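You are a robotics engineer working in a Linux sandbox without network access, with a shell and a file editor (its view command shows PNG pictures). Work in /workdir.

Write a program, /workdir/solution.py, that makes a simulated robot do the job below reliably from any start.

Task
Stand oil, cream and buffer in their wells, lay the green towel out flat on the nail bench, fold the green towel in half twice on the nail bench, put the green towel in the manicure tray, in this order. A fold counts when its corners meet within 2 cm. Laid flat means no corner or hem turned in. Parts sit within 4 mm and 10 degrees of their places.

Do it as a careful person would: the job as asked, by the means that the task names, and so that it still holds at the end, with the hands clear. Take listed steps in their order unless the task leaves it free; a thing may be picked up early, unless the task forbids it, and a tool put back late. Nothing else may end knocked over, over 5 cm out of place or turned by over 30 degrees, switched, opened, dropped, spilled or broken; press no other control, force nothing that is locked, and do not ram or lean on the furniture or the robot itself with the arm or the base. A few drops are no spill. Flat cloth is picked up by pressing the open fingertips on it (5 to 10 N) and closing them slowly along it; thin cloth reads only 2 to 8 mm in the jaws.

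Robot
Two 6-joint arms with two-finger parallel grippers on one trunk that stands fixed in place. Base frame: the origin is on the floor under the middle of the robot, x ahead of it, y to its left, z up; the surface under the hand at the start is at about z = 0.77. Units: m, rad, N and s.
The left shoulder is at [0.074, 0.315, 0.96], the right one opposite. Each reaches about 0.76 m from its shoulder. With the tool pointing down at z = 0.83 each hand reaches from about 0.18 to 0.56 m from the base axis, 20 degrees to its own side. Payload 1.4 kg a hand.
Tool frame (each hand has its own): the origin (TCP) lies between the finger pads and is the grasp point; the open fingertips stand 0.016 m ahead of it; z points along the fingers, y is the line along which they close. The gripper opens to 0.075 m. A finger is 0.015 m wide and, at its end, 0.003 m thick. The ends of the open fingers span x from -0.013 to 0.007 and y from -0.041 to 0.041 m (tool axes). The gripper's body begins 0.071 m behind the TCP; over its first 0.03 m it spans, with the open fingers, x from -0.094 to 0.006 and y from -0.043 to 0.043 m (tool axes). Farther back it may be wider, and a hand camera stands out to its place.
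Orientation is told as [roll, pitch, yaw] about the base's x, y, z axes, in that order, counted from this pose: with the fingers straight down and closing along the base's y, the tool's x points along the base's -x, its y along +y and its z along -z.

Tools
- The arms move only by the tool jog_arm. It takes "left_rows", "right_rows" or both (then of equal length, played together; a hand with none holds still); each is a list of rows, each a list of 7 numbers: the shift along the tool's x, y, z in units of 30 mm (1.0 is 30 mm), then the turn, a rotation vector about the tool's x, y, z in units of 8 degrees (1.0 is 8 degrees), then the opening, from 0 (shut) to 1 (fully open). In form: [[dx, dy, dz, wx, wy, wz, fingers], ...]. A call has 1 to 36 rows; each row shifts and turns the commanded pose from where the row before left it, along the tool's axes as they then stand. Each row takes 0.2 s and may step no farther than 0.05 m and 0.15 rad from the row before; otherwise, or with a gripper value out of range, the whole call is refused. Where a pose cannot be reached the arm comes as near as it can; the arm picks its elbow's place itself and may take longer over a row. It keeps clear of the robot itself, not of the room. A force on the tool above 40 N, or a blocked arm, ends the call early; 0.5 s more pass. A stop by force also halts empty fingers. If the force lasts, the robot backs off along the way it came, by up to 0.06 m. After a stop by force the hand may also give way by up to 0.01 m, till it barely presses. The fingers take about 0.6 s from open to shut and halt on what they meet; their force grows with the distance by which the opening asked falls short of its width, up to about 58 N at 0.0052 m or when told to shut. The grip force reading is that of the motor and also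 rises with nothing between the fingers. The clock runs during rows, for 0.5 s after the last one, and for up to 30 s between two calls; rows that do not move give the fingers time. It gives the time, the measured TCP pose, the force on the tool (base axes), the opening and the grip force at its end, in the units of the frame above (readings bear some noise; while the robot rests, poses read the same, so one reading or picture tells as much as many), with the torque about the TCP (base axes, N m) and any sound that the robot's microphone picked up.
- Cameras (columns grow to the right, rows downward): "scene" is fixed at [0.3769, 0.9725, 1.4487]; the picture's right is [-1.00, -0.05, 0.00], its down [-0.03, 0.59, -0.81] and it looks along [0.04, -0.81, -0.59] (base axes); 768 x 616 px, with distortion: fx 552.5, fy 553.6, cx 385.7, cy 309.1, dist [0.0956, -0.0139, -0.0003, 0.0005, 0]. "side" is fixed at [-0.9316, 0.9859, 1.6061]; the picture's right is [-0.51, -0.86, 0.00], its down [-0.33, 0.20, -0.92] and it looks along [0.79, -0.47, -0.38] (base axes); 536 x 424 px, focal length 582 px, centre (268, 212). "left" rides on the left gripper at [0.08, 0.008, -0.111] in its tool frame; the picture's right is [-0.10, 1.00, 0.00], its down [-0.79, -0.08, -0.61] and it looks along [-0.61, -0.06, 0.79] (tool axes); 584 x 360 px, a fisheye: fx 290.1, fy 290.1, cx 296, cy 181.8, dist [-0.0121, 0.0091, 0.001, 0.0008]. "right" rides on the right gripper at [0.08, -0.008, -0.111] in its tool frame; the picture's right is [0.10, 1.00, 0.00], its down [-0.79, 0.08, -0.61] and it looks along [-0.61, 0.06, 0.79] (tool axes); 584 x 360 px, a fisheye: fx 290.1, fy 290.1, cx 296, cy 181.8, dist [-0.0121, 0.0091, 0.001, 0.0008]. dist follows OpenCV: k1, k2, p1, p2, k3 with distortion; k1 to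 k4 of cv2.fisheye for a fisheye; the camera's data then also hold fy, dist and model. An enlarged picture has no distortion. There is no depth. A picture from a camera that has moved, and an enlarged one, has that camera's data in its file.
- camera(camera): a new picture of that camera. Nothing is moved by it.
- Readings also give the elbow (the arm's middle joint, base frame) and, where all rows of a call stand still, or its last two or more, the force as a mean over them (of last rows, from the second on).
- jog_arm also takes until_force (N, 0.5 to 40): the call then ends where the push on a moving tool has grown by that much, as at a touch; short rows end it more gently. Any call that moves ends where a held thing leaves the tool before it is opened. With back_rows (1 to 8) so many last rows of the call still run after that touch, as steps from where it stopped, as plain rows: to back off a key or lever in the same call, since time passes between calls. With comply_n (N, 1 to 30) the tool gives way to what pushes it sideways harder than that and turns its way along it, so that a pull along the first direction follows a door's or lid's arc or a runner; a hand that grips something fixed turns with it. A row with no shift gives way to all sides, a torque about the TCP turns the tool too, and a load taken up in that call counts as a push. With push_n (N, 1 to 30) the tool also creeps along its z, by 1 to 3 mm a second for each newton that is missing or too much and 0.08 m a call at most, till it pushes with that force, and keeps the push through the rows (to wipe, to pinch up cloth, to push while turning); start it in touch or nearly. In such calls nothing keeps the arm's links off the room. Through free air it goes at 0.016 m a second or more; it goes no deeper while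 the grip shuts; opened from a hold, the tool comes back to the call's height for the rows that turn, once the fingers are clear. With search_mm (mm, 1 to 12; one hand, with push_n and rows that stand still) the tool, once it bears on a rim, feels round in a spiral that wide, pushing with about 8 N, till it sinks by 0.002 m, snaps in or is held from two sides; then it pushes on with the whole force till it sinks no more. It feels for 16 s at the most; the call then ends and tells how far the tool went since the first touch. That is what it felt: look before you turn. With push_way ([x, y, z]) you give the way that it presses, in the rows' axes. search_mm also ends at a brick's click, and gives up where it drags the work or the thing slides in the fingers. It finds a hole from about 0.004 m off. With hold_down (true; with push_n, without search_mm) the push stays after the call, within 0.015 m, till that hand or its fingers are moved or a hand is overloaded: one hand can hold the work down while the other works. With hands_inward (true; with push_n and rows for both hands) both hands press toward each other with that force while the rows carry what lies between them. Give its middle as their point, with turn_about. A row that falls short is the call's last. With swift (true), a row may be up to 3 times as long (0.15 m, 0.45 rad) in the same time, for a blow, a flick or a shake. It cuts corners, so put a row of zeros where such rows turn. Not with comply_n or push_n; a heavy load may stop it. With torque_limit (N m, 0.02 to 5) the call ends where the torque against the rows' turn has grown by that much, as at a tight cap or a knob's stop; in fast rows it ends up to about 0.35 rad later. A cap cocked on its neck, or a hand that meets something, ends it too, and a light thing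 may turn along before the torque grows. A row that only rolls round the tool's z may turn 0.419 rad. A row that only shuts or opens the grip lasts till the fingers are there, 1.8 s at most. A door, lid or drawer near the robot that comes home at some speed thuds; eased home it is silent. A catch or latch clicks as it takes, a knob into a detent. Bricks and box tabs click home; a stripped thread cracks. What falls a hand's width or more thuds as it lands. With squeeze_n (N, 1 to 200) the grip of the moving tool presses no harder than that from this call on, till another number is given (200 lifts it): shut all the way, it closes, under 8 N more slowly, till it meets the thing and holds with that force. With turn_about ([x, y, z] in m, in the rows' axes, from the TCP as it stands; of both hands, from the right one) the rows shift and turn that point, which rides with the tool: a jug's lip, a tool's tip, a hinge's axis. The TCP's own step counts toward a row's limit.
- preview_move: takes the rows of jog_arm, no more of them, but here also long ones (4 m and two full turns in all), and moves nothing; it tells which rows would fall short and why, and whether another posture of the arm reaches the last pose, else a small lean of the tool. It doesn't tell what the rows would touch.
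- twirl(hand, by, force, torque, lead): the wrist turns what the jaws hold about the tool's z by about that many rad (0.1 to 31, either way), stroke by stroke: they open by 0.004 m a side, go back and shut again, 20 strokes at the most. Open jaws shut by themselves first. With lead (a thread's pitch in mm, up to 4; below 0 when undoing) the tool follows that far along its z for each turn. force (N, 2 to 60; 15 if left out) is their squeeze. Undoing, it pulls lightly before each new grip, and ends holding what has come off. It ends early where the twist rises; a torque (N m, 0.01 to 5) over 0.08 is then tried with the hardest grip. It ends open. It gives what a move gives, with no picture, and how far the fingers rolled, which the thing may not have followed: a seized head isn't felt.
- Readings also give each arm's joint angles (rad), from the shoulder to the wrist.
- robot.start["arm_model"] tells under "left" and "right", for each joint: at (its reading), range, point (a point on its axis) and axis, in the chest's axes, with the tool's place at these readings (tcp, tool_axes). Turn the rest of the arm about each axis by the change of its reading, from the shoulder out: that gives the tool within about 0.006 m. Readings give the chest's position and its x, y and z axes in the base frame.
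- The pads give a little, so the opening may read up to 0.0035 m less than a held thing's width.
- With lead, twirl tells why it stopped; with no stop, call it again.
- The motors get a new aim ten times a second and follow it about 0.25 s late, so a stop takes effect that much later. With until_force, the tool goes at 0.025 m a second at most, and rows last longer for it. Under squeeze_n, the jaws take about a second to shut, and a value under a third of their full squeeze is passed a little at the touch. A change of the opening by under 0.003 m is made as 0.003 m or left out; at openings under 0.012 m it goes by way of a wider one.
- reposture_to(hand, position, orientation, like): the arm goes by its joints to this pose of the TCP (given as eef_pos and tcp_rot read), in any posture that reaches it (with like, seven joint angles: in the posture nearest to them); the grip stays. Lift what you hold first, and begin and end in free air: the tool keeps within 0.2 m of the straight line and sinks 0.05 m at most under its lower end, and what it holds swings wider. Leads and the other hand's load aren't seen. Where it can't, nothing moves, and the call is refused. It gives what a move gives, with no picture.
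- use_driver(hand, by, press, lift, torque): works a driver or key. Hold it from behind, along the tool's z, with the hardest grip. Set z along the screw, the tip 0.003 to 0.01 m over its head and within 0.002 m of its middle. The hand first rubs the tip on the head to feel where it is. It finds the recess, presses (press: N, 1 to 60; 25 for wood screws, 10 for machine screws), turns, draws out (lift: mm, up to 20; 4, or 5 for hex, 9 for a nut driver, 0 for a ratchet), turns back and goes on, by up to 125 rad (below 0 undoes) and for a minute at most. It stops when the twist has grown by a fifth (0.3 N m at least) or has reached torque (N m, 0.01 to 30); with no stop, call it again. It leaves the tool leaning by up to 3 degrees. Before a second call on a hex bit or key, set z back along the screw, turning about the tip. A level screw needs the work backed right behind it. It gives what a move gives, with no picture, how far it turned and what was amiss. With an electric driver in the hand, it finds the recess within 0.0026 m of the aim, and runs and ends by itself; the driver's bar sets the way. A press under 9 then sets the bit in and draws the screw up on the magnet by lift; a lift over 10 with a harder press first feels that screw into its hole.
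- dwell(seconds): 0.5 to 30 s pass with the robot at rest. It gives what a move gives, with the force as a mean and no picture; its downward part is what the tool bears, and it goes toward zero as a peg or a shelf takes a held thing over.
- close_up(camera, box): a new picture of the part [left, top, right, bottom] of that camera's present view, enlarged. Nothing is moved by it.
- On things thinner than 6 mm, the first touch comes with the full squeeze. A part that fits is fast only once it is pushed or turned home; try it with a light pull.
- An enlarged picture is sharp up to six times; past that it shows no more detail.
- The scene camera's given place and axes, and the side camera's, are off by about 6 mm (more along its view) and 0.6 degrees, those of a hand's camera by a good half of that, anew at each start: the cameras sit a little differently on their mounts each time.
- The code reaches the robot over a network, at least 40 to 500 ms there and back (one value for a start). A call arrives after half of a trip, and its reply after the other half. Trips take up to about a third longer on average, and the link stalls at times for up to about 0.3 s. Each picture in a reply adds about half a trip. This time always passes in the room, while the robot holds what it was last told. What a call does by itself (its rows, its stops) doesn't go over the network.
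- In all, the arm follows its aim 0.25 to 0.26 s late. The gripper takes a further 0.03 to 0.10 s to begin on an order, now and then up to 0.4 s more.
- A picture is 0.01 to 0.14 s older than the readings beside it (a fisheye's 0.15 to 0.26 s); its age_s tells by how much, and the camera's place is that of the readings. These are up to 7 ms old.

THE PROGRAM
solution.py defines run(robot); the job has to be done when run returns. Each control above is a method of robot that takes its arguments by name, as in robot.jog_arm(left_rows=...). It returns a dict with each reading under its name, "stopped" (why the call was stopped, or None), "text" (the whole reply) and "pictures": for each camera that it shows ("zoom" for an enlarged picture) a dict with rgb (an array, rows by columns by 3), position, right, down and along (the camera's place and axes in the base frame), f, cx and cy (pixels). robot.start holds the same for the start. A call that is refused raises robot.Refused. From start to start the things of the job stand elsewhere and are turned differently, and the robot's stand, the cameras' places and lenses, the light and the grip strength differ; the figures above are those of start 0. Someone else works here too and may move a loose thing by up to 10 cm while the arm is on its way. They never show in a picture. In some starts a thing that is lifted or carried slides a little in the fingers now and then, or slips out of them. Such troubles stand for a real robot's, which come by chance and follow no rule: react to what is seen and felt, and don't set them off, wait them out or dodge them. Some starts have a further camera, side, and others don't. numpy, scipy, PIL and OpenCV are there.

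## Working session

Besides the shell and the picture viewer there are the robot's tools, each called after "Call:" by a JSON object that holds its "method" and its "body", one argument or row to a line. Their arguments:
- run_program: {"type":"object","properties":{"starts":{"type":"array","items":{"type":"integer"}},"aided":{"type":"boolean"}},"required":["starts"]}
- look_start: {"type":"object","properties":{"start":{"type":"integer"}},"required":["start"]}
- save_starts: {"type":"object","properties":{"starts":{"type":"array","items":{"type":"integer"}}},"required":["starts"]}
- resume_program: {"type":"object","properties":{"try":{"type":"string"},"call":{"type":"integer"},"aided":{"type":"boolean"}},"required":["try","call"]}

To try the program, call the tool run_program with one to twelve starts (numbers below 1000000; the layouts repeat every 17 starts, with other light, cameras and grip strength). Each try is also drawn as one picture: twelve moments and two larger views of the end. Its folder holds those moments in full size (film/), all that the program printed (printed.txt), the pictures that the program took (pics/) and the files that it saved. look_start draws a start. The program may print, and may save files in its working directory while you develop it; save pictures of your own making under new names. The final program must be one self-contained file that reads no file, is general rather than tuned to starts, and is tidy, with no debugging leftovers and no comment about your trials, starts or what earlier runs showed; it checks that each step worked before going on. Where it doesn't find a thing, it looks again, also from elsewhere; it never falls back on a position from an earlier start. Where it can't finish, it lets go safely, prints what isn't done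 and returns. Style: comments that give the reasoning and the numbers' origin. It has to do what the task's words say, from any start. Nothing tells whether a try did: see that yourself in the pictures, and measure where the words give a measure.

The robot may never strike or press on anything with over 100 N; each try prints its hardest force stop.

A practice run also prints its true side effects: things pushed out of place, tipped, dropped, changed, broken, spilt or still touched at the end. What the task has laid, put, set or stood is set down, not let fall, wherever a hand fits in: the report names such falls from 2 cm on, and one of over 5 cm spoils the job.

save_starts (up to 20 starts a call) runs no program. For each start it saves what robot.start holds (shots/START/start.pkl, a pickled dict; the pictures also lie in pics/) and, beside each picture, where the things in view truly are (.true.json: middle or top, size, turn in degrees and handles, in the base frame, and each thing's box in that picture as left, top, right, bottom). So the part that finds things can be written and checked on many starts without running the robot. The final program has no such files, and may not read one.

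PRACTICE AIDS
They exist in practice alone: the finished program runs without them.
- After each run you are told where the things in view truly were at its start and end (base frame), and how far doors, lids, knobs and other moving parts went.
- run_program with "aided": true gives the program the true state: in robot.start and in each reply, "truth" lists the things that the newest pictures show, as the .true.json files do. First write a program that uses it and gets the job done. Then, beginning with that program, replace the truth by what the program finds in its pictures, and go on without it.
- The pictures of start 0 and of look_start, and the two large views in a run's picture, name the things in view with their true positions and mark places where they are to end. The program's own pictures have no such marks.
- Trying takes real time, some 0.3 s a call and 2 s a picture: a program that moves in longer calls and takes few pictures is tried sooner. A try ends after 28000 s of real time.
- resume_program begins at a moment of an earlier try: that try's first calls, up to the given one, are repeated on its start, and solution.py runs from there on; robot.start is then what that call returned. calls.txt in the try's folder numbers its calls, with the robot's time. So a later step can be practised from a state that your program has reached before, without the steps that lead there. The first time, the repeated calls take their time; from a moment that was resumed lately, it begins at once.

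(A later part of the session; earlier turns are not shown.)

```bash
cd /workdir && cat src/a_head.py src/b_arm.py src/c_rig.py
```

```text
"""Stand oil, cream and buffer in their wells; lay the green towel flat, fold it twice, put it in the tray."""
import itertools

import cv2
import numpy as np
from scipy import ndimage
from scipy.optimize import least_squares
from scipy.spatial.transform import Rotation

BENCH_Z = 0.77      # the task's height of the bench; the calibration makes it exact
UP = np.array([0.0, 0.0, 1.0])
DOWN = np.diag([-1.0, 1.0, -1.0])   # the tool's axes at roll = pitch = yaw = 0
TIP = np.array([0.0, 0.0, 0.016])   # the fingertips, in the tool's axes
HANDS = ("left", "right")


class Trouble(Exception):
    """A step cannot be completed."""


class Lost(Trouble):
    """A thing is not where it should be, or no longer in the fingers: the step has to start afresh."""


def unit(v):
    v = np.asarray(v, float)
    return v / (np.linalg.norm(v, axis=-1, keepdims=True) + 1e-12)


def wrap(angle, period=2 * np.pi):
    return (angle + period / 2) % period - period / 2


def rot_x(a):
    c, s = np.cos(a), np.sin(a)
    return np.array([[1, 0, 0], [0, c, -s], [0, s, c]])


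def rot_y(a):
    c, s = np.cos(a), np.sin(a)
    return np.array([[c, 0, s], [0, 1, 0], [-s, 0, c]])


def rot_z(a):
    c, s = np.cos(a), np.sin(a)
    return np.array([[c, -s, 0], [s, c, 0], [0, 0, 1]])


def rot_vec(w):
    return Rotation.from_rotvec(w).as_matrix()


def vec_of(R):
    return Rotation.from_matrix(R).as_rotvec()


def aim(yaw=0.0, lean=0.0, roll=0.0):
    """Tool axes: rolled about the fingers' own line, leant away from the camera's side, then yawed."""
    return rot_z(yaw) @ rot_y(-lean) @ rot_z(roll) @ DOWN


def at(xy, z):
    return np.array([xy[0], xy[1], z], float)


def heading(v):
    return np.arctan2(v[1], v[0])


def way(angle):
    return np.array([np.cos(angle), np.sin(angle)])


def dist(a, b):
    return float(np.linalg.norm(np.asarray(a, float) - np.asarray(b, float)))


# ---------------------------------------------------------------------------------------------- arms

class Chain:
    """Closed-form kinematics of one arm, with its sizes taken from the robot's own arm model.

    The joints are a turret, three parallel pitch joints, a side tilt and a roll whose axis meets the tilt's.
    Angles count from: arm plane ahead, upper arm upright, each link in line with the one before it.
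    """

    USED = [0, 1, 3, 4, 5, 6]   # the model lists a seventh joint that does not move

    def __init__(self, model, chest):
        point = np.array(model["point"])[self.USED] + chest
        axis = unit(np.array(model["axis"])[self.USED])
        tcp, R = np.array(model["tcp"]) + chest, np.array(model["tool_axes"]).T
        wrist = point[5] + axis[5] * np.dot(point[4] - point[5], axis[5])
        self.base = at(point[0], point[1][2])
        self.ahead = dist(point[1][:2], point[0][:2])
        self.links = [dist(point[1], point[2]), dist(point[2], point[3]), dist(point[3], wrist)]
        self.tcp = R.T @ (tcp - wrist)
        q = self.solve(tcp, R)
        self.sign = np.sign(np.sum(self.jacobian(q)[3:].T * axis, axis=1))
        self.zero = q - self.sign * np.array(model["at"])[self.USED]
        self.low, self.high = np.sort(self.sign[:, None] * np.array(model["range"])[self.USED]
                                      + self.zero[:, None], axis=1).T

    def angles(self, readings):
        return self.sign * np.array(readings)[self.USED] + self.zero

    def frames(self, q):
        """The joints' points from the turret to the wrist, and the axes of the last link and of the tool."""
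        turret = rot_z(q[0])
        points = [self.base, self.base + turret[:, 0] * self.ahead]
        for length, pitch in zip(self.links, np.cumsum(q[1:4])):
            link = turret @ rot_y(pitch)
            points.append(points[-1] + link[:, 2] * length)
        return points, link, link @ rot_x(q[4]) @ rot_z(q[5])

    def pose(self, q):
        points, _, R = self.frames(q)
        return points[-1] + R @ self.tcp, R

    def jacobian(self, q):
        points, link, R = self.frames(q)
        axes = np.array([UP, link[:, 1], link[:, 1], link[:, 1], link[:, 0], R[:, 2]])
        levers = points[-1] + R @ self.tcp - np.array(points + points[-1:])
        return np.vstack([np.cross(axes, levers).T, axes.T])

    def solve(self, p, R):
        """Elbow-up angles for a pose; beyond the reach the elbow's angle comes out negative."""
        wrist = p - R @ self.tcp - self.base
        turret = heading(wrist)
        M = rot_z(-turret) @ R
        pitch = np.arctan2(M[0, 2], M[2, 2]) % (2 * np.pi)
        N = rot_y(-pitch) @ M
        a, b, c = self.links
        x = np.hypot(wrist[0], wrist[1]) - self.ahead - c * np.sin(pitch)
        z = wrist[2] - c * np.cos(pitch)
        cos_elbow = (x * x + z * z - a * a - b * b) / (2 * a * b)
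        elbow = np.arccos(max(cos_elbow, -1.0)) if cos_elbow <= 1 else 1 - cos_elbow
        shoulder = np.arctan2(x, z) - np.arctan2(b * np.sin(elbow), a + b * np.cos(elbow))
        return np.array([turret, shoulder, elbow, wrap(pitch - shoulder - elbow),
                         np.arctan2(-N[1, 2], N[2, 2]), np.arctan2(-N[0, 1], N[0, 0])])


def hand_blocks(gap):
    """Corners (tool axes) of convex blocks round each finger, the body, the wrist and the camera.

    Sizes are the task's, with the fingers' taper and the camera's box taken from pictures.
    """
    finger = np.array([[0.007, 0, 0.016], [-0.013, 0, 0.016], [0.007, 0.004, 0.016], [-0.013, 0.004, 0.016],
                       [0, 0, -0.071], [-0.085, 0, -0.071], [-0.005, 0.03, -0.06], [-0.08, 0.03, -0.06]])
    boxes = [((0.006, -0.094), (-0.046, 0.046), (-0.071, -0.101)), ((-0.008, -0.08), (-0.036, 0.036), (-0.101, -0.2)),
             ((0.07, 0.092), (-0.018, 0.018), (-0.101, -0.123)), ((0.0, 0.07), (-0.012, 0.012), (-0.11, -0.125))]
    return ([(finger + [0, gap / 2, 0]) * [1, side, 1] for side in (-1, 1)]
            + [np.array(list(itertools.product(*box))) for box in boxes])


def hand_points(p, R, gap):
    """Points, a centimetre apart at the most, on all edges and diagonals of the hand's blocks."""
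    first, second = np.triu_indices(8, 1)
    t = np.linspace(0, 1, 11)[:, None, None]
    return p + np.vstack([(t * b[first] + (1 - t) * b[second]).reshape(-1, 3) for b in hand_blocks(gap)]) @ R.T


class Solid:
    """An upright obstacle: a rectangle of these half sides, rounded out by a radius, up to a top."""

    def __init__(self, xy, top, half=(0.0, 0.0), yaw=0.0, radius=0.0):
        self.xy, self.top, self.half, self.R, self.radius = np.array(xy[:2]), top, half, rot_z(yaw)[:2, :2], radius

    def distance(self, points):
        beside = np.maximum(abs((points[:, :2] - self.xy) @ self.R) - self.half, 0)
        return np.maximum(np.hypot(*beside.T) - self.radius, points[:, 2] - self.top).min()


def clearance(points, solids):
    return min(solid.distance(points) for solid in solids)


HAND = np.vstack(hand_blocks(0.075))
# The wrist's motor, from the wrist's point and in the last link's axes, as measured in pictures of the arm.
MOTOR = np.array(list(itertools.product((-0.105, 0.035), (-0.036, 0.036), (-0.04, 0.04))))


class Arm:
    """One arm: what it reads, where it truly is, and what it was last told.

    The readings differ from the truth by an offset in each joint and a shift of the whole arm, both found by
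    calibrate(). Friction makes each joint rest a little behind its command, on the side it came from.
    """

    PLAY = np.array([5, 17, 18, 14, 12, 11]) * 1e-3     # rad: measured lag of each joint behind its command
    SAG = np.array([0, 2, -5, 2, 0, 0]) * 1e-3          # rad: the part of that lag that gravity gives
    MARGIN = np.array([0.1, 0.1, 0.1, 0.05, 0.1, 0.06])  # rad kept from the joints' ends, room for the lead
    STRAIGHT = 0.25                                     # rad: a straighter elbow is too near the singularity

    def __init__(self, name, start):
        self.name = name
        self.side = 1 if name == "left" else -1
        self.chain = Chain(start["arm_model"][name], np.array(start["chest position"]))
        self.offset, self.shift = np.zeros(6), np.zeros(3)
        self.mount_turn, self.mount_shift = np.zeros(3), np.zeros(3)
        self.fence = np.array([9.0, 9.0])   # the near right corner (x, y) of the ground that the mirror takes
        self.read(start)
        self.command = self.q.copy()
        self.grip = min(self.gap / 0.075, 1.0)

    def read(self, reply):
        self.reading = (np.array(reply[self.name + "_eef_pos"]),
                        Rotation.from_euler("xyz", reply[self.name + "_tcp_rot"]).as_matrix() @ DOWN)
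        self.q = self.chain.angles(reply[self.name + "_joint angles"])
        p, R = self.chain.pose(self.q)
        # The pose is read with more digits than the angles, so it refines them.
        miss = np.r_[self.reading[0] - p, 0.2 * vec_of(self.reading[1] @ R.T)]
        J = self.chain.jacobian(self.q) * np.array([1, 1, 1, 0.2, 0.2, 0.2])[:, None]
        self.q = self.q + np.linalg.solve(J.T @ J + 0.002 * np.eye(6), J.T @ miss)
        self.gap = reply[self.name + "_opening"]
        self.force = np.array(reply[self.name + "_contact_force"])

    def pose(self, q=None):
        """The true pose of the TCP."""
        p, R = self.chain.pose((self.q if q is None else q) + self.offset)
        return p + self.shift, R

    def solve(self, p, R):
        """The readings at which the TCP truly has this pose."""
        return self.chain.solve(np.asarray(p) - self.shift, R) - self.offset

    def trespass(self, q):
        """How far the hand or the wrist reaches over the fence, whose side slants so that paths can round it."""
        points, link, R = self.chain.frames(q + self.offset)
        body = points[-1] + self.shift + np.vstack([(self.chain.tcp + HAND) @ R.T, MOTOR @ link.T])
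        return np.max(body[:, 0] - self.fence[0] - 2 * np.maximum(self.fence[1] - body[:, 1], 0))

    def room(self, p, R):
        """How far (rad) the pose keeps from the joints' limits and the fence; negative if it is not to be had."""
        q = self.solve(p, R)
        joints = min(np.min(q - self.chain.low - self.MARGIN), np.min(self.chain.high - self.MARGIN - q),
                     q[2] - self.STRAIGHT)
        return joints if joints < 0 else min(joints, -5 * self.trespass(q))

    def outward(self, p):
        """The heading from the turret to a point: the yaw at which the arm reaches farthest."""
        return heading(np.asarray(p)[:2] - self.chain.base[:2])

    def least_lean(self, p, yaw, least=0.0, most=1.6):
        """The smallest lean at which the tool reaches p with this yaw, or None."""
        for lean in np.arange(least, most + 1e-6, 0.025):
            if self.room(p, aim(yaw, lean)) > 0.02:
                return lean
        return None

    def tool_at(self, tip, yaw, least=0.0):
        """Axes that bring the fingertips to a place, as upright as may be; the yaw gives way if it must."""
        out = self.outward(tip)
        for share in (1, 0.8, 0.6, 0.4, 0.2, 0):
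            for lean in np.arange(least, 1.6, 0.025):
                R = aim(out + share * wrap(yaw - out), lean)
                # Leant far over, the camera hangs lower than the fingertips.
                if self.room(tip - R @ TIP, R) > 0.02 and tip[2] + (R @ [0.092, 0, -0.117])[2] > BENCH_Z + 0.012:
                    return R
        raise Lost("a place is out of the %s arm's reach" % self.name)

    def yaw(self):
        return heading(self.pose()[1][:, 1]) - np.pi / 2

    def lean(self):
        return np.arccos(np.clip(-self.pose()[1][2, 2], -1, 1))

    def tip(self):
        p, R = self.pose()
        return p + R @ TIP

    def lead(self, path):
        """Commands for a path of angles: each joint is told to run ahead by its play, the way it moves."""
        ahead = np.clip(self.command - self.q - self.SAG, -1.4 * self.PLAY, 1.4 * self.PLAY)
        before, commands = self.q, []
        for q in path:
            step = q - before
            goal = np.sign(step) * np.maximum(0.85 * self.PLAY, np.sign(step) * ahead)
            ahead = ahead + np.clip(goal - ahead, -8 * abs(step), 8 * abs(step))
            commands.append(self.limited(q + ahead + self.SAG))
            before = q
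        return commands

    def limited(self, q):
        return np.clip(q, np.maximum(self.chain.low + 0.015, [-9, -9, 0.12, -9, -9, -9]), self.chain.high - 0.015)

    def row(self, q0, q1, grip):
        (p0, R0), (p1, R1) = self.chain.pose(q0), self.chain.pose(q1)
        return [*(R0.T @ (p1 - p0) / 0.03).tolist(), *(np.degrees(vec_of(R0.T @ R1)) / 8).tolist(), float(grip)]


class Rig:
    """Both arms and the cameras, in true base coordinates."""

    ROW_TIME = 0.2

    def __init__(self, robot):
        self.robot = robot
        self.left, self.right = self.arms = [Arm(name, robot.start) for name in HANDS]
        self.scene_turn, self.scene_shift = np.zeros(3), np.zeros(3)
        self.scene_frame = View(robot.start["pictures"]["scene"])
        self.reply = robot.start

    def other(self, arm):
        return self.right if arm is self.left else self.left

    def take(self, reply):
        self.reply = reply
        for arm in self.arms:
            arm.read(reply)

    def play(self, commands, grips=None, **options):
        """Send joint commands, one per row. Returns None, or why the call ended early."""
        count = max(len(c) for c in commands.values())
        plan = {arm: [arm.command] + list(c) + [c[-1]] * (count - len(c)) for arm, c in commands.items()}
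        rows = {arm: [] for arm in plan}
        ends = []
        for k in range(count):
            # A row may be 0.05 m and 0.15 rad long; both hands' rows are split alike to stay in step.
            whole = [arm.row(qs[k], qs[k + 1], 0) for arm, qs in plan.items()]
            parts = int(max(max(np.linalg.norm(r[:3]) * 0.03 / 0.047, np.linalg.norm(r[3:6]) * 8 / 8.2)
                            for r in whole)) + 1
            for part in range(parts):
                ends.append({arm: qs[k] + (qs[k + 1] - qs[k]) * (part + 1) / parts for arm, qs in plan.items()})
                for arm, qs in plan.items():
                    grip = grips[arm][k] if grips and arm in grips else arm.grip
                    rows[arm].append(arm.row(qs[k] + (qs[k + 1] - qs[k]) * part / parts, ends[-1][arm], grip))
        for first in range(0, len(ends), 36):
            last = min(first + 36, len(ends))
            self.take(self.robot.jog_arm(**{arm.name + "_rows": r[first:last] for arm, r in rows.items()}, **options))
            short = [value for key, value in self.reply.items() if "out of reach" in key]
            for arm in plan:
                arm.command, arm.grip = ends[last - 1][arm], rows[arm][last - 1][6]
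            if self.reply["stopped"] or short:
                # The robot has put the command back to about where the tool is.
                for arm in plan:
                    arm.command = arm.q + arm.SAG
                log("stopped:", self.reply["stopped"] or short)
                return self.reply["stopped"] or short[0]
        return None

    def follow(self, paths, rest=1, free=True, **options):
        """Run paths of joint angles, one set per row, with the lead that cancels friction."""
        commands = {arm: arm.lead(list(path) + [path[-1]] * rest) for arm, path in paths.items()}
        before = {arm: arm.q for arm in paths}
        stopped = self.play(commands, **options)
        if free and not stopped:
            for arm, path in paths.items():
                # A joint that ended in a clear move rests one play behind its command. That tells where the
                # command really is, which stops and pushes change without saying by how much.
                step = path[-1] - ([before[arm]] + list(path))[max(len(path) - 3, 0)]
                likely = arm.q + arm.SAG + np.sign(step) * arm.PLAY
                arm.command = arm.command + 0.6 * (abs(step) > 0.02) * (likely - arm.command)
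        return stopped

    def move(self, goals, speed=0.2, joints=False, **options):
        """Move to a pose (position, axes), or through a list of poses, for each arm in goals, in step."""
        goals = {arm: [arm.pose()] + (goal if isinstance(goal, list) else [goal]) for arm, goal in goals.items()}
        legs = max(len(g) for g in goals.values()) - 1
        goals = {arm: g + [g[-1]] * (legs + 1 - len(g)) for arm, g in goals.items()}
        lengths = [max(max(dist(g[k][0], g[k + 1][0]), 0.3 * np.linalg.norm(vec_of(g[k][1].T @ g[k + 1][1])))
                       for g in goals.values()) + 1e-6 for k in range(legs)]
        marks = np.r_[0, np.cumsum(lengths)]
        count = int(np.ceil(marks[-1] / (speed * self.ROW_TIME)))
        paths = {arm: [] for arm in goals}
        for s in np.interp(np.linspace(0, marks[-1], count + 1)[1:], marks, np.arange(legs + 1)):
            k = min(int(s), legs - 1)
            for arm, g in goals.items():
                (p0, R0), (p1, R1), t = g[k], g[k + 1], s - k
                if joints:
                    q = (1 - t) * arm.solve(p0, R0) + t * arm.solve(p1, R1)
                else:
                    q = arm.solve((1 - t) * np.asarray(p0) + t * np.asarray(p1), R0 @ rot_vec(t * vec_of(R0.T @ R1)))
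                over = arm.trespass(q)
                if over > 0:
                    p, R = arm.pose(q)
                    q = arm.solve(p - [over, 0, 0], R)
                paths[arm].append(q)
        for arm, path in paths.items():
            beyond = max(np.abs(arm.limited(q) - q).max() for q in path)
            if beyond > 0.06:
                raise Trouble("a pose is out of the %s arm's reach" % arm.name)
            paths[arm] = [arm.limited(q) for q in path]
        return self.follow(paths, **options)

    def settle(self, goals, within=0.002, tries=4):
        """Repeat small corrections until each tool is within this distance of its goal; a degree counts as 1 mm."""
        for _ in range(tries):
            off = {arm: (p, R) for arm, (p, R) in goals.items()
                   if max(dist(arm.pose()[0], p), 0.057 * np.linalg.norm(vec_of(arm.pose()[1].T @ R))) > within}
            if not off or self.move(off, speed=0.1):
                return

    def fingers(self, openings, rows=1, **options):
        """Set the fingers (1 is fully open) over so many rows, without moving."""
        return self.play({arm: [arm.command] * rows for arm in openings},
                         {arm: np.linspace(arm.grip, to, rows + 1)[1:] for arm, to in openings.items()}, **options)

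    def park(self, *arms):
        """Swing the arms out to the sides, behind the bench's front edge, where they hide nothing."""
        goals = {}
        for arm in arms or self.arms:
            goal = np.array([0.2, 0.53 * arm.side, 1.02]), aim(0.9 * arm.side, 0.25)
            if dist(arm.pose()[0], goal[0]) > 0.03:
                goals[arm] = goal
        if goals:
            self.travel(goals)

    def travel(self, goals, height=0.94, **options):
        """Go to far poses by way of a height that clears everything on the bench in front of the mirror."""
        paths = {}
        for arm, (p1, R1) in goals.items():
            p0, R0 = arm.pose()
            paths[arm] = [self.raised(arm, p0, R0, height), self.raised(arm, p1, R1, height), (p1, R1)]
        return self.move(paths, joints=True, speed=0.22, **options)

    @staticmethod
    def raised(arm, p, R, height):
        """The pose lifted to a height; leant outward and drawn in as far as the arm needs to get there."""
        if p[2] >= height:
            return p, R
        out = at(unit((p - arm.chain.base)[:2]), 0)
        for more in np.linspace(0, 1, 21):
            for back in np.linspace(0, 0.1 * more, 3):
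                pose = at(p, height) - back * out, rot_vec(more * np.cross(out, UP)) @ R
                if arm.room(*pose) > 0:
                    return pose
        return p, R

    def look(self, arm=None, at_points=None):
        """A picture from an arm's camera or the scene camera, enlarged to these points if some are given."""
        name = arm.name if arm else "scene"
        if at_points is None:
            picture = self.robot.camera(camera=name)["pictures"][name]
        else:
            frame = self.placed(self.scene_frame.copy(), None) if arm is None else self.hand_frame(arm)
            uv, size = frame.project(at_points), np.array(frame.rgb.shape[1::-1])
            low, high = np.clip(uv.min(0), 0, size - 60), np.clip(uv.max(0), 60, size)
            box = [int(low[0]), int(low[1]), int(high[0]), int(high[1])]
            picture = self.robot.close_up(camera=name, box=box)["pictures"]["zoom"]
        return self.placed(View(picture), arm)

    def hand_frame(self, arm):
        """The view that the arm's camera has now, without taking a picture."""
        start = self.robot.start
        view = View(start["pictures"][arm.name])
        p, R = Arm(arm.name, start).reading
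        view.p, view.R = arm.reading[0] + arm.reading[1] @ R.T @ (view.p - p), arm.reading[1] @ R.T @ view.R
        return self.placed(view, arm)

    def placed(self, view, arm):
        """Put a picture's camera where the calibration says it truly is."""
        view.arm = arm
        if arm is None:
            view.given = view.p, view.R
        else:
            p, R = arm.reading
            view.q, view.given = arm.q, (R.T @ (view.p - p), R.T @ view.R)
        view.p, view.R = self.camera_pose(view)
        view.hands = [(a.pose(), a.gap) for a in self.arms]
        return view

    def camera_pose(self, view):
        p, R = view.given
        if view.arm is None:
            return p + self.scene_shift, rot_vec(self.scene_turn) @ R
        tcp, axes = view.arm.pose(view.q)
        return tcp + axes @ (p + view.arm.mount_shift), axes @ rot_vec(view.arm.mount_turn) @ R
```

```bash
cd /workdir && cat src/d_view.py src/e_tray.py src/f_cal.py src/g_bench.py
```

```text
# ------------------------------------------------------------------------------------------- pictures

class View:
    """A picture with its camera: p is the camera's place, the columns of R are its right, down and along."""

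    def __init__(self, picture):
        self.picture, self.rgb = picture, picture["rgb"]
        self.p = np.array(picture["position"], float)
        self.R = Rotation.from_matrix(np.array([picture[k] for k in ("right", "down", "along")]).T).as_matrix()
        self.f = np.array([picture["f"], picture.get("fy", picture["f"])])
        self.c = np.array([picture["cx"], picture["cy"]])
        self.model, self.k = picture.get("model"), picture.get("dist")

    def copy(self):
        return View(self.picture)

    def pixels(self, c):
        """Pixels of points given in the camera's own axes."""
        k = self.k
        if self.model == "fisheye":
            r = np.hypot(c[..., 0], c[..., 1]) + 1e-12
            t = np.arctan2(r, c[..., 2])
            t2 = t * t
            xy = c[..., :2] * (t * (1 + t2 * (k[0] + t2 * (k[1] + t2 * (k[2] + t2 * k[3])))) / r)[..., None]
        else:
            xy = c[..., :2] / np.maximum(c[..., 2:], 1e-6)
            if self.model == "radial":
                x, y = xy[..., 0], xy[..., 1]
                r2 = np.minimum(x * x + y * y, 2.0)
                g = 1 + r2 * (k[0] + r2 * (k[1] + r2 * k[4]))
                xy = np.stack([x * g + 2 * k[2] * x * y + k[3] * (r2 + 2 * x * x),
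                               y * g + k[2] * (r2 + 2 * y * y) + 2 * k[3] * x * y], -1)
        return xy * self.f + self.c

    def project(self, points):
        return self.pixels((np.asarray(points, float) - self.p) @ self.R)

    def rays(self, uv):
        """Unit directions, in base axes, of the rays through pixels."""
        goal = (np.asarray(uv, float) - self.c) / self.f
        xy = goal.copy()
        for _ in range(8):
            if self.model == "fisheye":
                t = np.linalg.norm(xy, axis=-1, keepdims=True)
                c = np.concatenate([unit(xy) * np.sin(t), np.cos(t)], -1)
            else:
                c = np.concatenate([xy, np.ones_like(xy[..., :1])], -1)
            xy = xy + goal - (self.pixels(c) - self.c) / self.f
        return unit(c) @ self.R.T

    def on_level(self, uv, z):
        """Where the rays through pixels meet the level z."""
        d = self.rays(uv)
        return self.p + d * (z - self.p[2]) / d[..., 2:]

    def sees(self, points, border=0):
        uv, size = self.project(points), np.array(self.rgb.shape[1::-1])
        return np.all((uv >= border) & (uv <= size - 1 - border), axis=-1)

    def hidden(self):
        """The pixels that a hand covers, or that lie outside a fisheye's circle."""
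        mask = np.zeros(self.rgb.shape[:2], np.uint8)
        for (p, R), gap in self.hands:
            for block in hand_blocks(gap):
                c = (p + block @ R.T - self.p) @ self.R
                if c[:, 2].min() > 0.01:
                    cv2.fillConvexPoly(mask, cv2.convexHull(np.clip(self.pixels(c), -5e3, 5e3).astype(np.int32)), 1)
        # The blocks are a few pixels off; what is as dark as the hand and close to them belongs to it too.
        grown = lambda image, size: cv2.dilate(image.astype(np.uint8), np.ones((size, size), np.uint8)) > 0
        red = blurred(self.rgb, 1.0)[..., 0]
        dark = (np.ptp(blurred(self.rgb, 1.0), axis=-1) < 0.25 * red + 4) & (red < 0.5 * np.percentile(red, 80))
        mask = grown(mask, 7) | grown(dark & grown(mask, 31), 7)
        if self.model == "fisheye":
            rows, columns = np.indices(mask.shape)
            mask |= np.hypot(columns - self.c[0], rows - self.c[1]) > self.f[0]
        return mask


def sample(image, uv, outside=0.0):
    """Bilinear values of an image at an array of pixels."""
    uv = np.clip(uv, -1e4, 1e4).astype(np.float32)
    shape, count = uv.shape[:-1], uv[..., 0].size
    flat = np.concatenate([uv.reshape(-1, 2), np.zeros((-count % 1024, 2), np.float32)]).reshape(-1, 1024, 2)
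    values = cv2.remap(image, flat, None, cv2.INTER_LINEAR, borderMode=cv2.BORDER_CONSTANT,
                       borderValue=(outside,) * 4)
    return values.reshape((-1,) + image.shape[2:])[:count].reshape(shape + image.shape[2:])


def blurred(image, sigma):
    return cv2.GaussianBlur(image.astype(np.float32), (0, 0), sigma)


class Plan:
    """A grid on a level, for maps as seen from above: rows run along x, columns along y."""

    def __init__(self, low, high, step):
        self.low, self.step = np.array(low, float), step
        self.xy = np.stack(np.meshgrid(np.arange(low[0], high[0], step), np.arange(low[1], high[1], step),
                                       indexing="ij"), -1)
        self.shape = self.xy.shape[:2]

    def points(self, z):
        return np.concatenate([self.xy, np.full(self.shape + (1,), z)], -1)

    def draw(self, view, image, z, outside=0.0):
        return sample(image, view.project(self.points(z)), outside)

    def place(self, cells):
        """Base x, y of cells given as (row, column)."""
        return self.low + np.asarray(cells, float) * self.step

    def value(self, image, xy, outside=0.0):
        return sample(image.astype(np.float32), ((np.asarray(xy)[..., :2] - self.low) / self.step)[..., ::-1], outside)


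# ----------------------------------------------------------------------------------------------- tray

class Tray:
    """The manicure tray: its place, and the edges of its top face, measured in enlarged pictures.

    Its own x runs along the row of wells, its y from the open part to the wells; z = 0 is the top face.
    """

    TOP, FLOOR = BENCH_Z + 0.022, BENCH_Z + 0.006
    HALF = np.array([0.136, 0.138])
    OPEN_MIDDLE, OPEN_HALF = np.array([0.0, -0.030]), np.array([0.130, 0.102])
    WELLS = {"oil": (-0.085, 0.105), "cream": (0.0, 0.105), "buffer": (0.0875, 0.105)}
    WELL_HALF = {"oil": 0.016, "cream": 0.024, "buffer": 0.0135}

    def __init__(self, xy, yaw):
        self.p, self.yaw = at(xy, self.TOP), yaw
        self.R = rot_z(yaw)

    def to_base(self, own):
        own = np.asarray(own, float)
        return self.p + (at(own, 0) if own.shape == (2,) else own) @ self.R.T

    def to_own(self, xy):
        return (np.asarray(xy)[..., :2] - self.p[:2]) @ self.R[:2, :2]

    def box(self, margin, height=0.0):
        return self.to_base([[sx * (self.HALF[0] + margin), sy * (self.HALF[1] + margin), z]
                             for sx in (-1, 1) for sy in (-1, 1) for z in (0, height)])

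    def solids(self):
        """The three rims and the block with the wells."""
        (x, y), back = self.HALF, self.OPEN_MIDDLE[1] + self.OPEN_HALF[1]
        parts = [((x - 0.003, 0), (0.003, y)), ((0.003 - x, 0), (0.003, y)), ((0, 0.003 - y), (x, 0.003)),
                 ((0, (back + y) / 2), (x, (y - back) / 2))]
        return [Solid(self.to_base(middle), self.TOP, half, self.yaw) for middle, half in parts]

    @classmethod
    def edges(cls):
        """Points on the top face's edges, and at each the direction into the face."""
        points, inward = [], []

        def rectangle(middle, half, sign, step):
            for axis, end in itertools.product((0, 1), (-1, 1)):
                normal = np.eye(2)[axis] * end
                for s in np.arange(-half[1 - axis] + step, half[1 - axis] - step / 2, step):
                    points.append(np.asarray(middle) + normal * half[axis] + np.eye(2)[1 - axis] * s)
                    inward.append(sign * normal)

        rectangle((0, 0), cls.HALF, -1, 0.005)
        rectangle(cls.OPEN_MIDDLE, cls.OPEN_HALF, 1, 0.005)
        rectangle(cls.WELLS["buffer"], [cls.WELL_HALF["buffer"]] * 2, 1, 0.002)
        for name in ("oil", "cream"):
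            for angle in np.arange(0, 2 * np.pi, 0.002 / cls.WELL_HALF[name]):
                points.append(cls.WELLS[name] + cls.WELL_HALF[name] * way(angle))
                inward.append(way(angle))
        return tuple(np.c_[np.array(a), np.zeros(len(a))] for a in (points, inward))


TRAY_EDGE, TRAY_INWARD = Tray.edges()


def paleness(view, sigma):
    """High on the tray's top face, which is brighter than its walls and less red than the bench; NaN off wood."""
    r, g, b = np.moveaxis(blurred(view.rgb, sigma) + 8, -1, 0)
    wood = (r > 1.04 * b) & (g > 0.98 * b) & (r > 0.95 * g) & (r > 50)
    return np.where(wood, 2 * np.log(g) - np.log(r), np.nan).astype(np.float32)


def edge_support(inside, outside):
    """How well pairs of samples on the two sides of the model's edges agree with it, from 0 to 1."""
    return np.nansum(np.clip(inside - outside, -0.15, 0.25), -1) / (0.25 * inside.shape[-1])


def search_tray(view):
    """The best place for the tray anywhere on the bench, to about 2 mm and 1 degree, and its support."""
    plan = Plan((0.1, -0.5), (0.95, 0.85), 0.002)
    image = plan.draw(view, paleness(view, 0.7), Tray.TOP, np.nan)
    # For each of 16 directions, a map of the step that an edge facing that way would have here.
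    cells = np.stack(np.indices(plan.shape)[::-1], -1).astype(float)
    steps = [np.nan_to_num(np.clip(sample(image, cells + 1.3 * way(a)[::-1], np.nan)
                                   - sample(image, cells - 1.6 * way(a)[::-1], np.nan), -0.15, 0.25))
             for a in np.arange(16) * np.pi / 8]
    reach = 100
    rows, columns = plan.shape[0] - 2 * reach, plan.shape[1] - 2 * reach
    best = (-1.0, None)
    for yaw in np.radians(np.arange(0, 360, 2)):
        R = rot_z(yaw)
        total = np.zeros((rows, columns), np.float32)
        for point, inward in zip(TRAY_EDGE[::3] @ R.T, TRAY_INWARD[::3] @ R.T):
            i, j = np.round(point[:2] / plan.step).astype(int) + reach
            total += steps[int(round(heading(inward) / (np.pi / 8))) % 16][i:i + rows, j:j + columns]
        cell = np.unravel_index(np.argmax(total), total.shape)
        if total[cell] > best[0]:
            best = total[cell], Tray(plan.place(np.add(cell, reach)), yaw)
    return best[1], best[0] / (0.25 * len(TRAY_EDGE[::3]))


def match_edges(image, uv, normal, reach):
    """Near each pixel, the place where the image rises most along its normal, and a weight for that rise."""
    offsets = np.arange(-reach - 1, reach + 1.01, 0.25)
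    profile = sample(image, uv[:, None] + offsets[None, :, None] * normal[:, None], np.nan)
    rise, offsets = np.nan_to_num(profile[:, 8:] - profile[:, :-8]), offsets[4:-4]
    peak = np.zeros(rise.shape, bool)
    peak[:, 1:-1] = (rise[:, 1:-1] >= rise[:, :-2]) & (rise[:, 1:-1] > rise[:, 2:])
    best = np.argmax(peak * np.minimum(rise, 0.3) * np.exp(-0.5 * (offsets / reach) ** 2), 1)
    strength = (peak * rise)[np.arange(len(uv)), best] * np.isfinite(profile).all(1)
    return uv + offsets[best][:, None] * normal, np.minimum(strength / 0.15, 1) * (strength > 0.04)


def fit_camera(view, tray, reaches=(5, 3, 2, 2), turn=0.05, shift=0.02):
    """Move the camera till the tray's edges fit the picture, starting this far off at the most.

    Returns how many edge points fit, and the information matrix of the camera's turn and shift (base axes).
    """
    image = paleness(view, 0.8)
    points, inward = tray.to_base(TRAY_EDGE), TRAY_INWARD @ tray.R.T
    for reach in reaches:
        uv = view.project(points)
        normal = unit(view.project(points + 1e-4 * np.cross(inward, UP)) - uv)[:, ::-1] * [1, -1]
        normal *= np.sign(np.sum(normal * (view.project(points + 1e-4 * inward) - uv), 1))[:, None]
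        uv, weight = match_edges(image, uv, normal, reach)

        def misses(x):
            seen = view.pixels((points - view.p - x[3:]) @ (rot_vec(x[:3]) @ view.R))
            return np.r_[weight * np.sum((seen - uv) * normal, 1), 0.3 * x[:3] / turn, 0.3 * x[3:] / shift]

        fit = least_squares(misses, np.zeros(6), loss="cauchy", f_scale=0.15 * reach + 0.1,
                            x_scale=[1, 1, 1, 0.3, 0.3, 0.3], max_nfev=12)
        view.R, view.p = rot_vec(fit.x[:3]) @ view.R, view.p + fit.x[3:]
    good = (weight > 0) & (abs(fit.fun[:-6]) < 0.6 * weight)
    # Neighbouring points share their errors, so each counts as 1 px rather than the 0.3 px it scatters.
    return int(good.sum()), fit.jac[:-6].T @ fit.jac[:-6]


def search_camera(view, tray, turn, shift):
    """Fit a hand camera whose pose is still off by up to this turn and shift, from several first guesses."""
    image = paleness(view, 1.5)
    pairs = [tray.to_base(TRAY_EDGE[::3] + d * TRAY_INWARD[::3]) for d in (0.0025, -0.003)]
    pivot = tray.p - view.p
    rng = np.random.default_rng(0)
    # A guess turns the view (which slides the picture) and swings the camera round the tray (which warps it).
    grid = np.arange(-turn, turn + 1e-6, 0.012)
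    turns = rot_vec(np.array([[a, b, 0] for a in grid for b in grid]) @ view.R.T)
    guesses = []
    for k in range(24):
        swing = rot_vec(rng.normal(size=3) * turn / 3 * (k > 0))
        p = tray.p - swing @ pivot + unit(pivot) * rng.normal() * shift / 3 * (k > 0)
        axes = turns @ swing @ view.R
        support = edge_support(*[sample(image, view.pixels((points - p) @ axes), np.nan) for points in pairs])
        guesses.append((support.max(), p, axes[np.argmax(support)]))
    fits = []
    for _, view.p, view.R in sorted(guesses, key=lambda g: -g[0])[:4]:
        fits.append(fit_camera(view, tray) + (view.p, view.R))
    count, information, view.p, view.R = max(fits, key=lambda f: f[0])
    return count, information


# ---------------------------------------------------------------------------------------- calibration

class Calibration:
    """Brings both arms and the scene camera into one frame, from what each camera sees of the tray."""

    # Expected sizes (rad, m). Arm: six joint offsets, shift, then turn and shift of the camera on its mount.
    ARM = [0.006, 0.008, 0.014, 0.04, 0.03, 0.03] + [0.012, 0.008, 0.005] + [0.006] * 3 + [0.003] * 3
    SCENE = [0.012] * 3 + [0.008] * 3
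    TRAY = [0.1, 0.1, 0.1]

    def __init__(self, rig, tray):
        self.rig, self.first, self.tray = rig, tray, tray
        self.sizes = np.array(self.ARM * 2 + self.SCENE + self.TRAY)
        self.x = np.zeros(len(self.sizes))
        self.seen = []

    def apply(self, x):
        for arm, part in zip(self.rig.arms, (x[:15], x[15:30])):
            arm.offset, arm.shift, arm.mount_turn, arm.mount_shift = np.split(part, [6, 9, 12])
        self.rig.scene_turn, self.rig.scene_shift = x[30:33], x[33:36]
        self.tray = Tray(self.first.p[:2] + x[36:38], self.first.yaw + x[38])

    def look(self, arm, turn, shift):
        """Take a picture, from a camera that is off by so much at the most, and use it if it fits the others."""
        view = self.rig.look(arm, None if arm else self.tray.box(0.02, 0.09))
        count, information = search_camera(view, self.tray, turn, shift)
        # What the joint model leaves unexplained from pose to pose: about 0.15 degrees and 0.7 mm.
        spread = np.linalg.inv(information + 1e-3 * np.eye(6)) + np.diag([0.0025] * 3 + [0.0007] * 3) ** 2
        self.seen.append((view, self.tray, view.p, view.R, np.linalg.cholesky(np.linalg.inv(spread)).T))
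        fit = least_squares(lambda u: np.r_[self.misses(u * self.sizes).ravel(), u], self.x / self.sizes, max_nfev=8)
        # Sound pictures miss the joint fit by up to 4 of their standard deviations, wrong matches by 8 or more.
        worst = np.linalg.norm(self.misses(fit.x * self.sizes), axis=1).max()
        log(" cal", arm and arm.name, count, "worst %.1f" % worst)
        good = count >= 50 and worst < 5.5
        if good:
            self.x = fit.x * self.sizes
        else:
            self.seen.pop()
        self.apply(self.x)
        return good

    def misses(self, x):
        self.apply(x)
        parts = []
        for view, tray, p_seen, R_seen, weight in self.seen:
            p, R = self.rig.camera_pose(view)
            back = tray.R @ self.tray.R.T
            parts.append(weight @ np.r_[vec_of(back @ R @ R_seen.T), tray.p + back @ (p - self.tray.p) - p_seen])
        return np.array(parts)


def find_tray(rig):
    """The tray and the picture it was found in: the scene camera's, or failing that the left hand's."""
    for arm in (None, rig.left, None):
        if arm:
            rig.travel({arm: (np.array([0.3, 0.3, 1.02]), aim(0.0, 0.3))}, rest=2)
        else:
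            rig.park()
        view = rig.look(arm)
        tray, support = search_tray(view)
        log("tray", mm(tray.p), round(np.degrees(tray.yaw)), "support %.2f" % support)
        if support > 0.2:
            return tray, view
    raise Trouble("the manicure tray is not in sight")


def calibrate(rig):
    """Calibrate arms and cameras on the tray. Returns the tray and the pictures taken on the way."""
    # Each hand looks from three sides, so that the errors of its joints can be told apart; further places stand
    # by for pictures that do not fit. Given as x and y from the tray's middle, height, yaw and lean.
    stations = {rig.left: [(-0.04, 0.0, 0.97, 0, 12), (-0.04, -0.07, 0.96, 45, 15), (-0.08, -0.28, 0.95, 5, 15),
                           (-0.06, 0.04, 0.99, -25, 15), (-0.07, -0.14, 0.98, 25, 15)],
                rig.right: [(-0.03, -0.2, 0.96, 50, 15), (0.0, -0.22, 0.93, 15, 30), (-0.08, -0.3, 0.95, 75, 10),
                            (-0.06, -0.17, 0.98, 35, 20), (-0.05, -0.26, 0.97, 60, 20)]}
    for _ in range(3):
        tray, first = find_tray(rig)
        calibration, views = Calibration(rig, tray), [first]
        for arm in rig.arms:
            arm.fence = tray.p[:2] + [0.158, -0.25]     # until the mirror is seen: all that lies behind the tray
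        rig.park()
        calibration.look(None, 0.015, 0.01)
        for arm, places in stations.items():
            fitted = 0
            for dx, dy, z, yaw, least in places:
                p, yaw = at(tray.p[:2] + [dx, dy], z), np.radians(yaw)
                lean = arm.least_lean(p, yaw, np.radians(least), np.radians(least + 40))
                if fitted < 3 and lean is not None:
                    rig.travel({arm: (p, aim(yaw, lean))}, rest=2)
                    fitted += calibration.look(arm, *((0.06, 0.012) if fitted else (0.2, 0.03)))
            rig.park(arm)
        # The tray is the gauge, so it must have stood still: the scene camera has to agree with itself.
        views += [seen[0] for seen in calibration.seen]
        if calibration.look(None, 0.015, 0.01) and all(sum(v.arm is arm for v in views) >= 2 for arm in rig.arms):
            for view in views:
                view.p, view.R = rig.camera_pose(view)
            return calibration.tray, views
    raise Trouble("the cameras cannot be calibrated on the tray")


class Bench:
    """The free stretch of bench to the right of the tray.

    A place on it is given as u from the front edge, v to the left of its middle and h above it.
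    """

    def __init__(self, views, tray):
        plan = Plan(tray.p[:2] - [0.3, 0.9], tray.p[:2] + [0.3, 0.1], 0.002)
        xs, ys = plan.xy[:, 0, 0], plan.xy[0, :, 1]
        tray_side = tray.box(0)[:, 1].min()
        beside = (ys < tray_side - 0.02) & (ys > tray_side - 0.3)
        # The bench is a warmer colour than the floor and all that stands on it. Each camera has its own cast,
        # so warmth is counted in units of what that camera sees beside the tray.
        maps = []
        for view in views:
            r, _, b = np.moveaxis(blurred(view.rgb, 1.0), -1, 0)
            warmth = plan.draw(view, np.where(view.hidden(), np.float32("nan"), (r - b) / (r + b + 20)), BENCH_Z, np.nan)
            patch = warmth[abs(xs - tray.p[0] - 0.03) < 0.13][:, beside]
            if np.isfinite(patch).mean() > 0.1:
                maps.append(warmth / np.nanmedian(patch))
        maps = np.array(maps)
        rise = np.nansum(np.clip(maps[:, 3:] - maps[:, :-3], -0.3, 0.3)[:, :, beside], axis=(0, 2))
        self.edge = xs[np.argmax(rise * (xs[3:] < tray.p[0] - 0.1))] + 1.5 * plan.step
        # A tall thing hides bench from some cameras only, so a spot is bare if any of them sees it bare.
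        bare = np.nan_to_num(maps).max(0) > 0.72
        taken = lambda near, far: bare[(xs > self.edge + near) & (xs < self.edge + far)].mean(0) < 0.4
        right = ys[taken(0.26, 0.32) & (ys < tray_side - 0.1)].max(initial=ys[0])
        self.middle = min((right + tray_side) / 2, right + 0.24)
        # The blurriest picture sets each border, about 1 cm inside the mirror's foot.
        self.mirror_end = ys[taken(0.335, 0.385) & (ys > self.middle)].min(initial=ys[-1]) - 0.02
        # The dust extractor is 75 mm high, and its knob reaches to 0.22 m from the edge.
        self.extractor = Solid([self.edge + 0.33, right - 0.15], BENCH_Z + 0.075, (0.11, 0.153))

    def place(self, u, v, h=0.0):
        return np.array([self.edge + u, self.middle + v, BENCH_Z + h])
```

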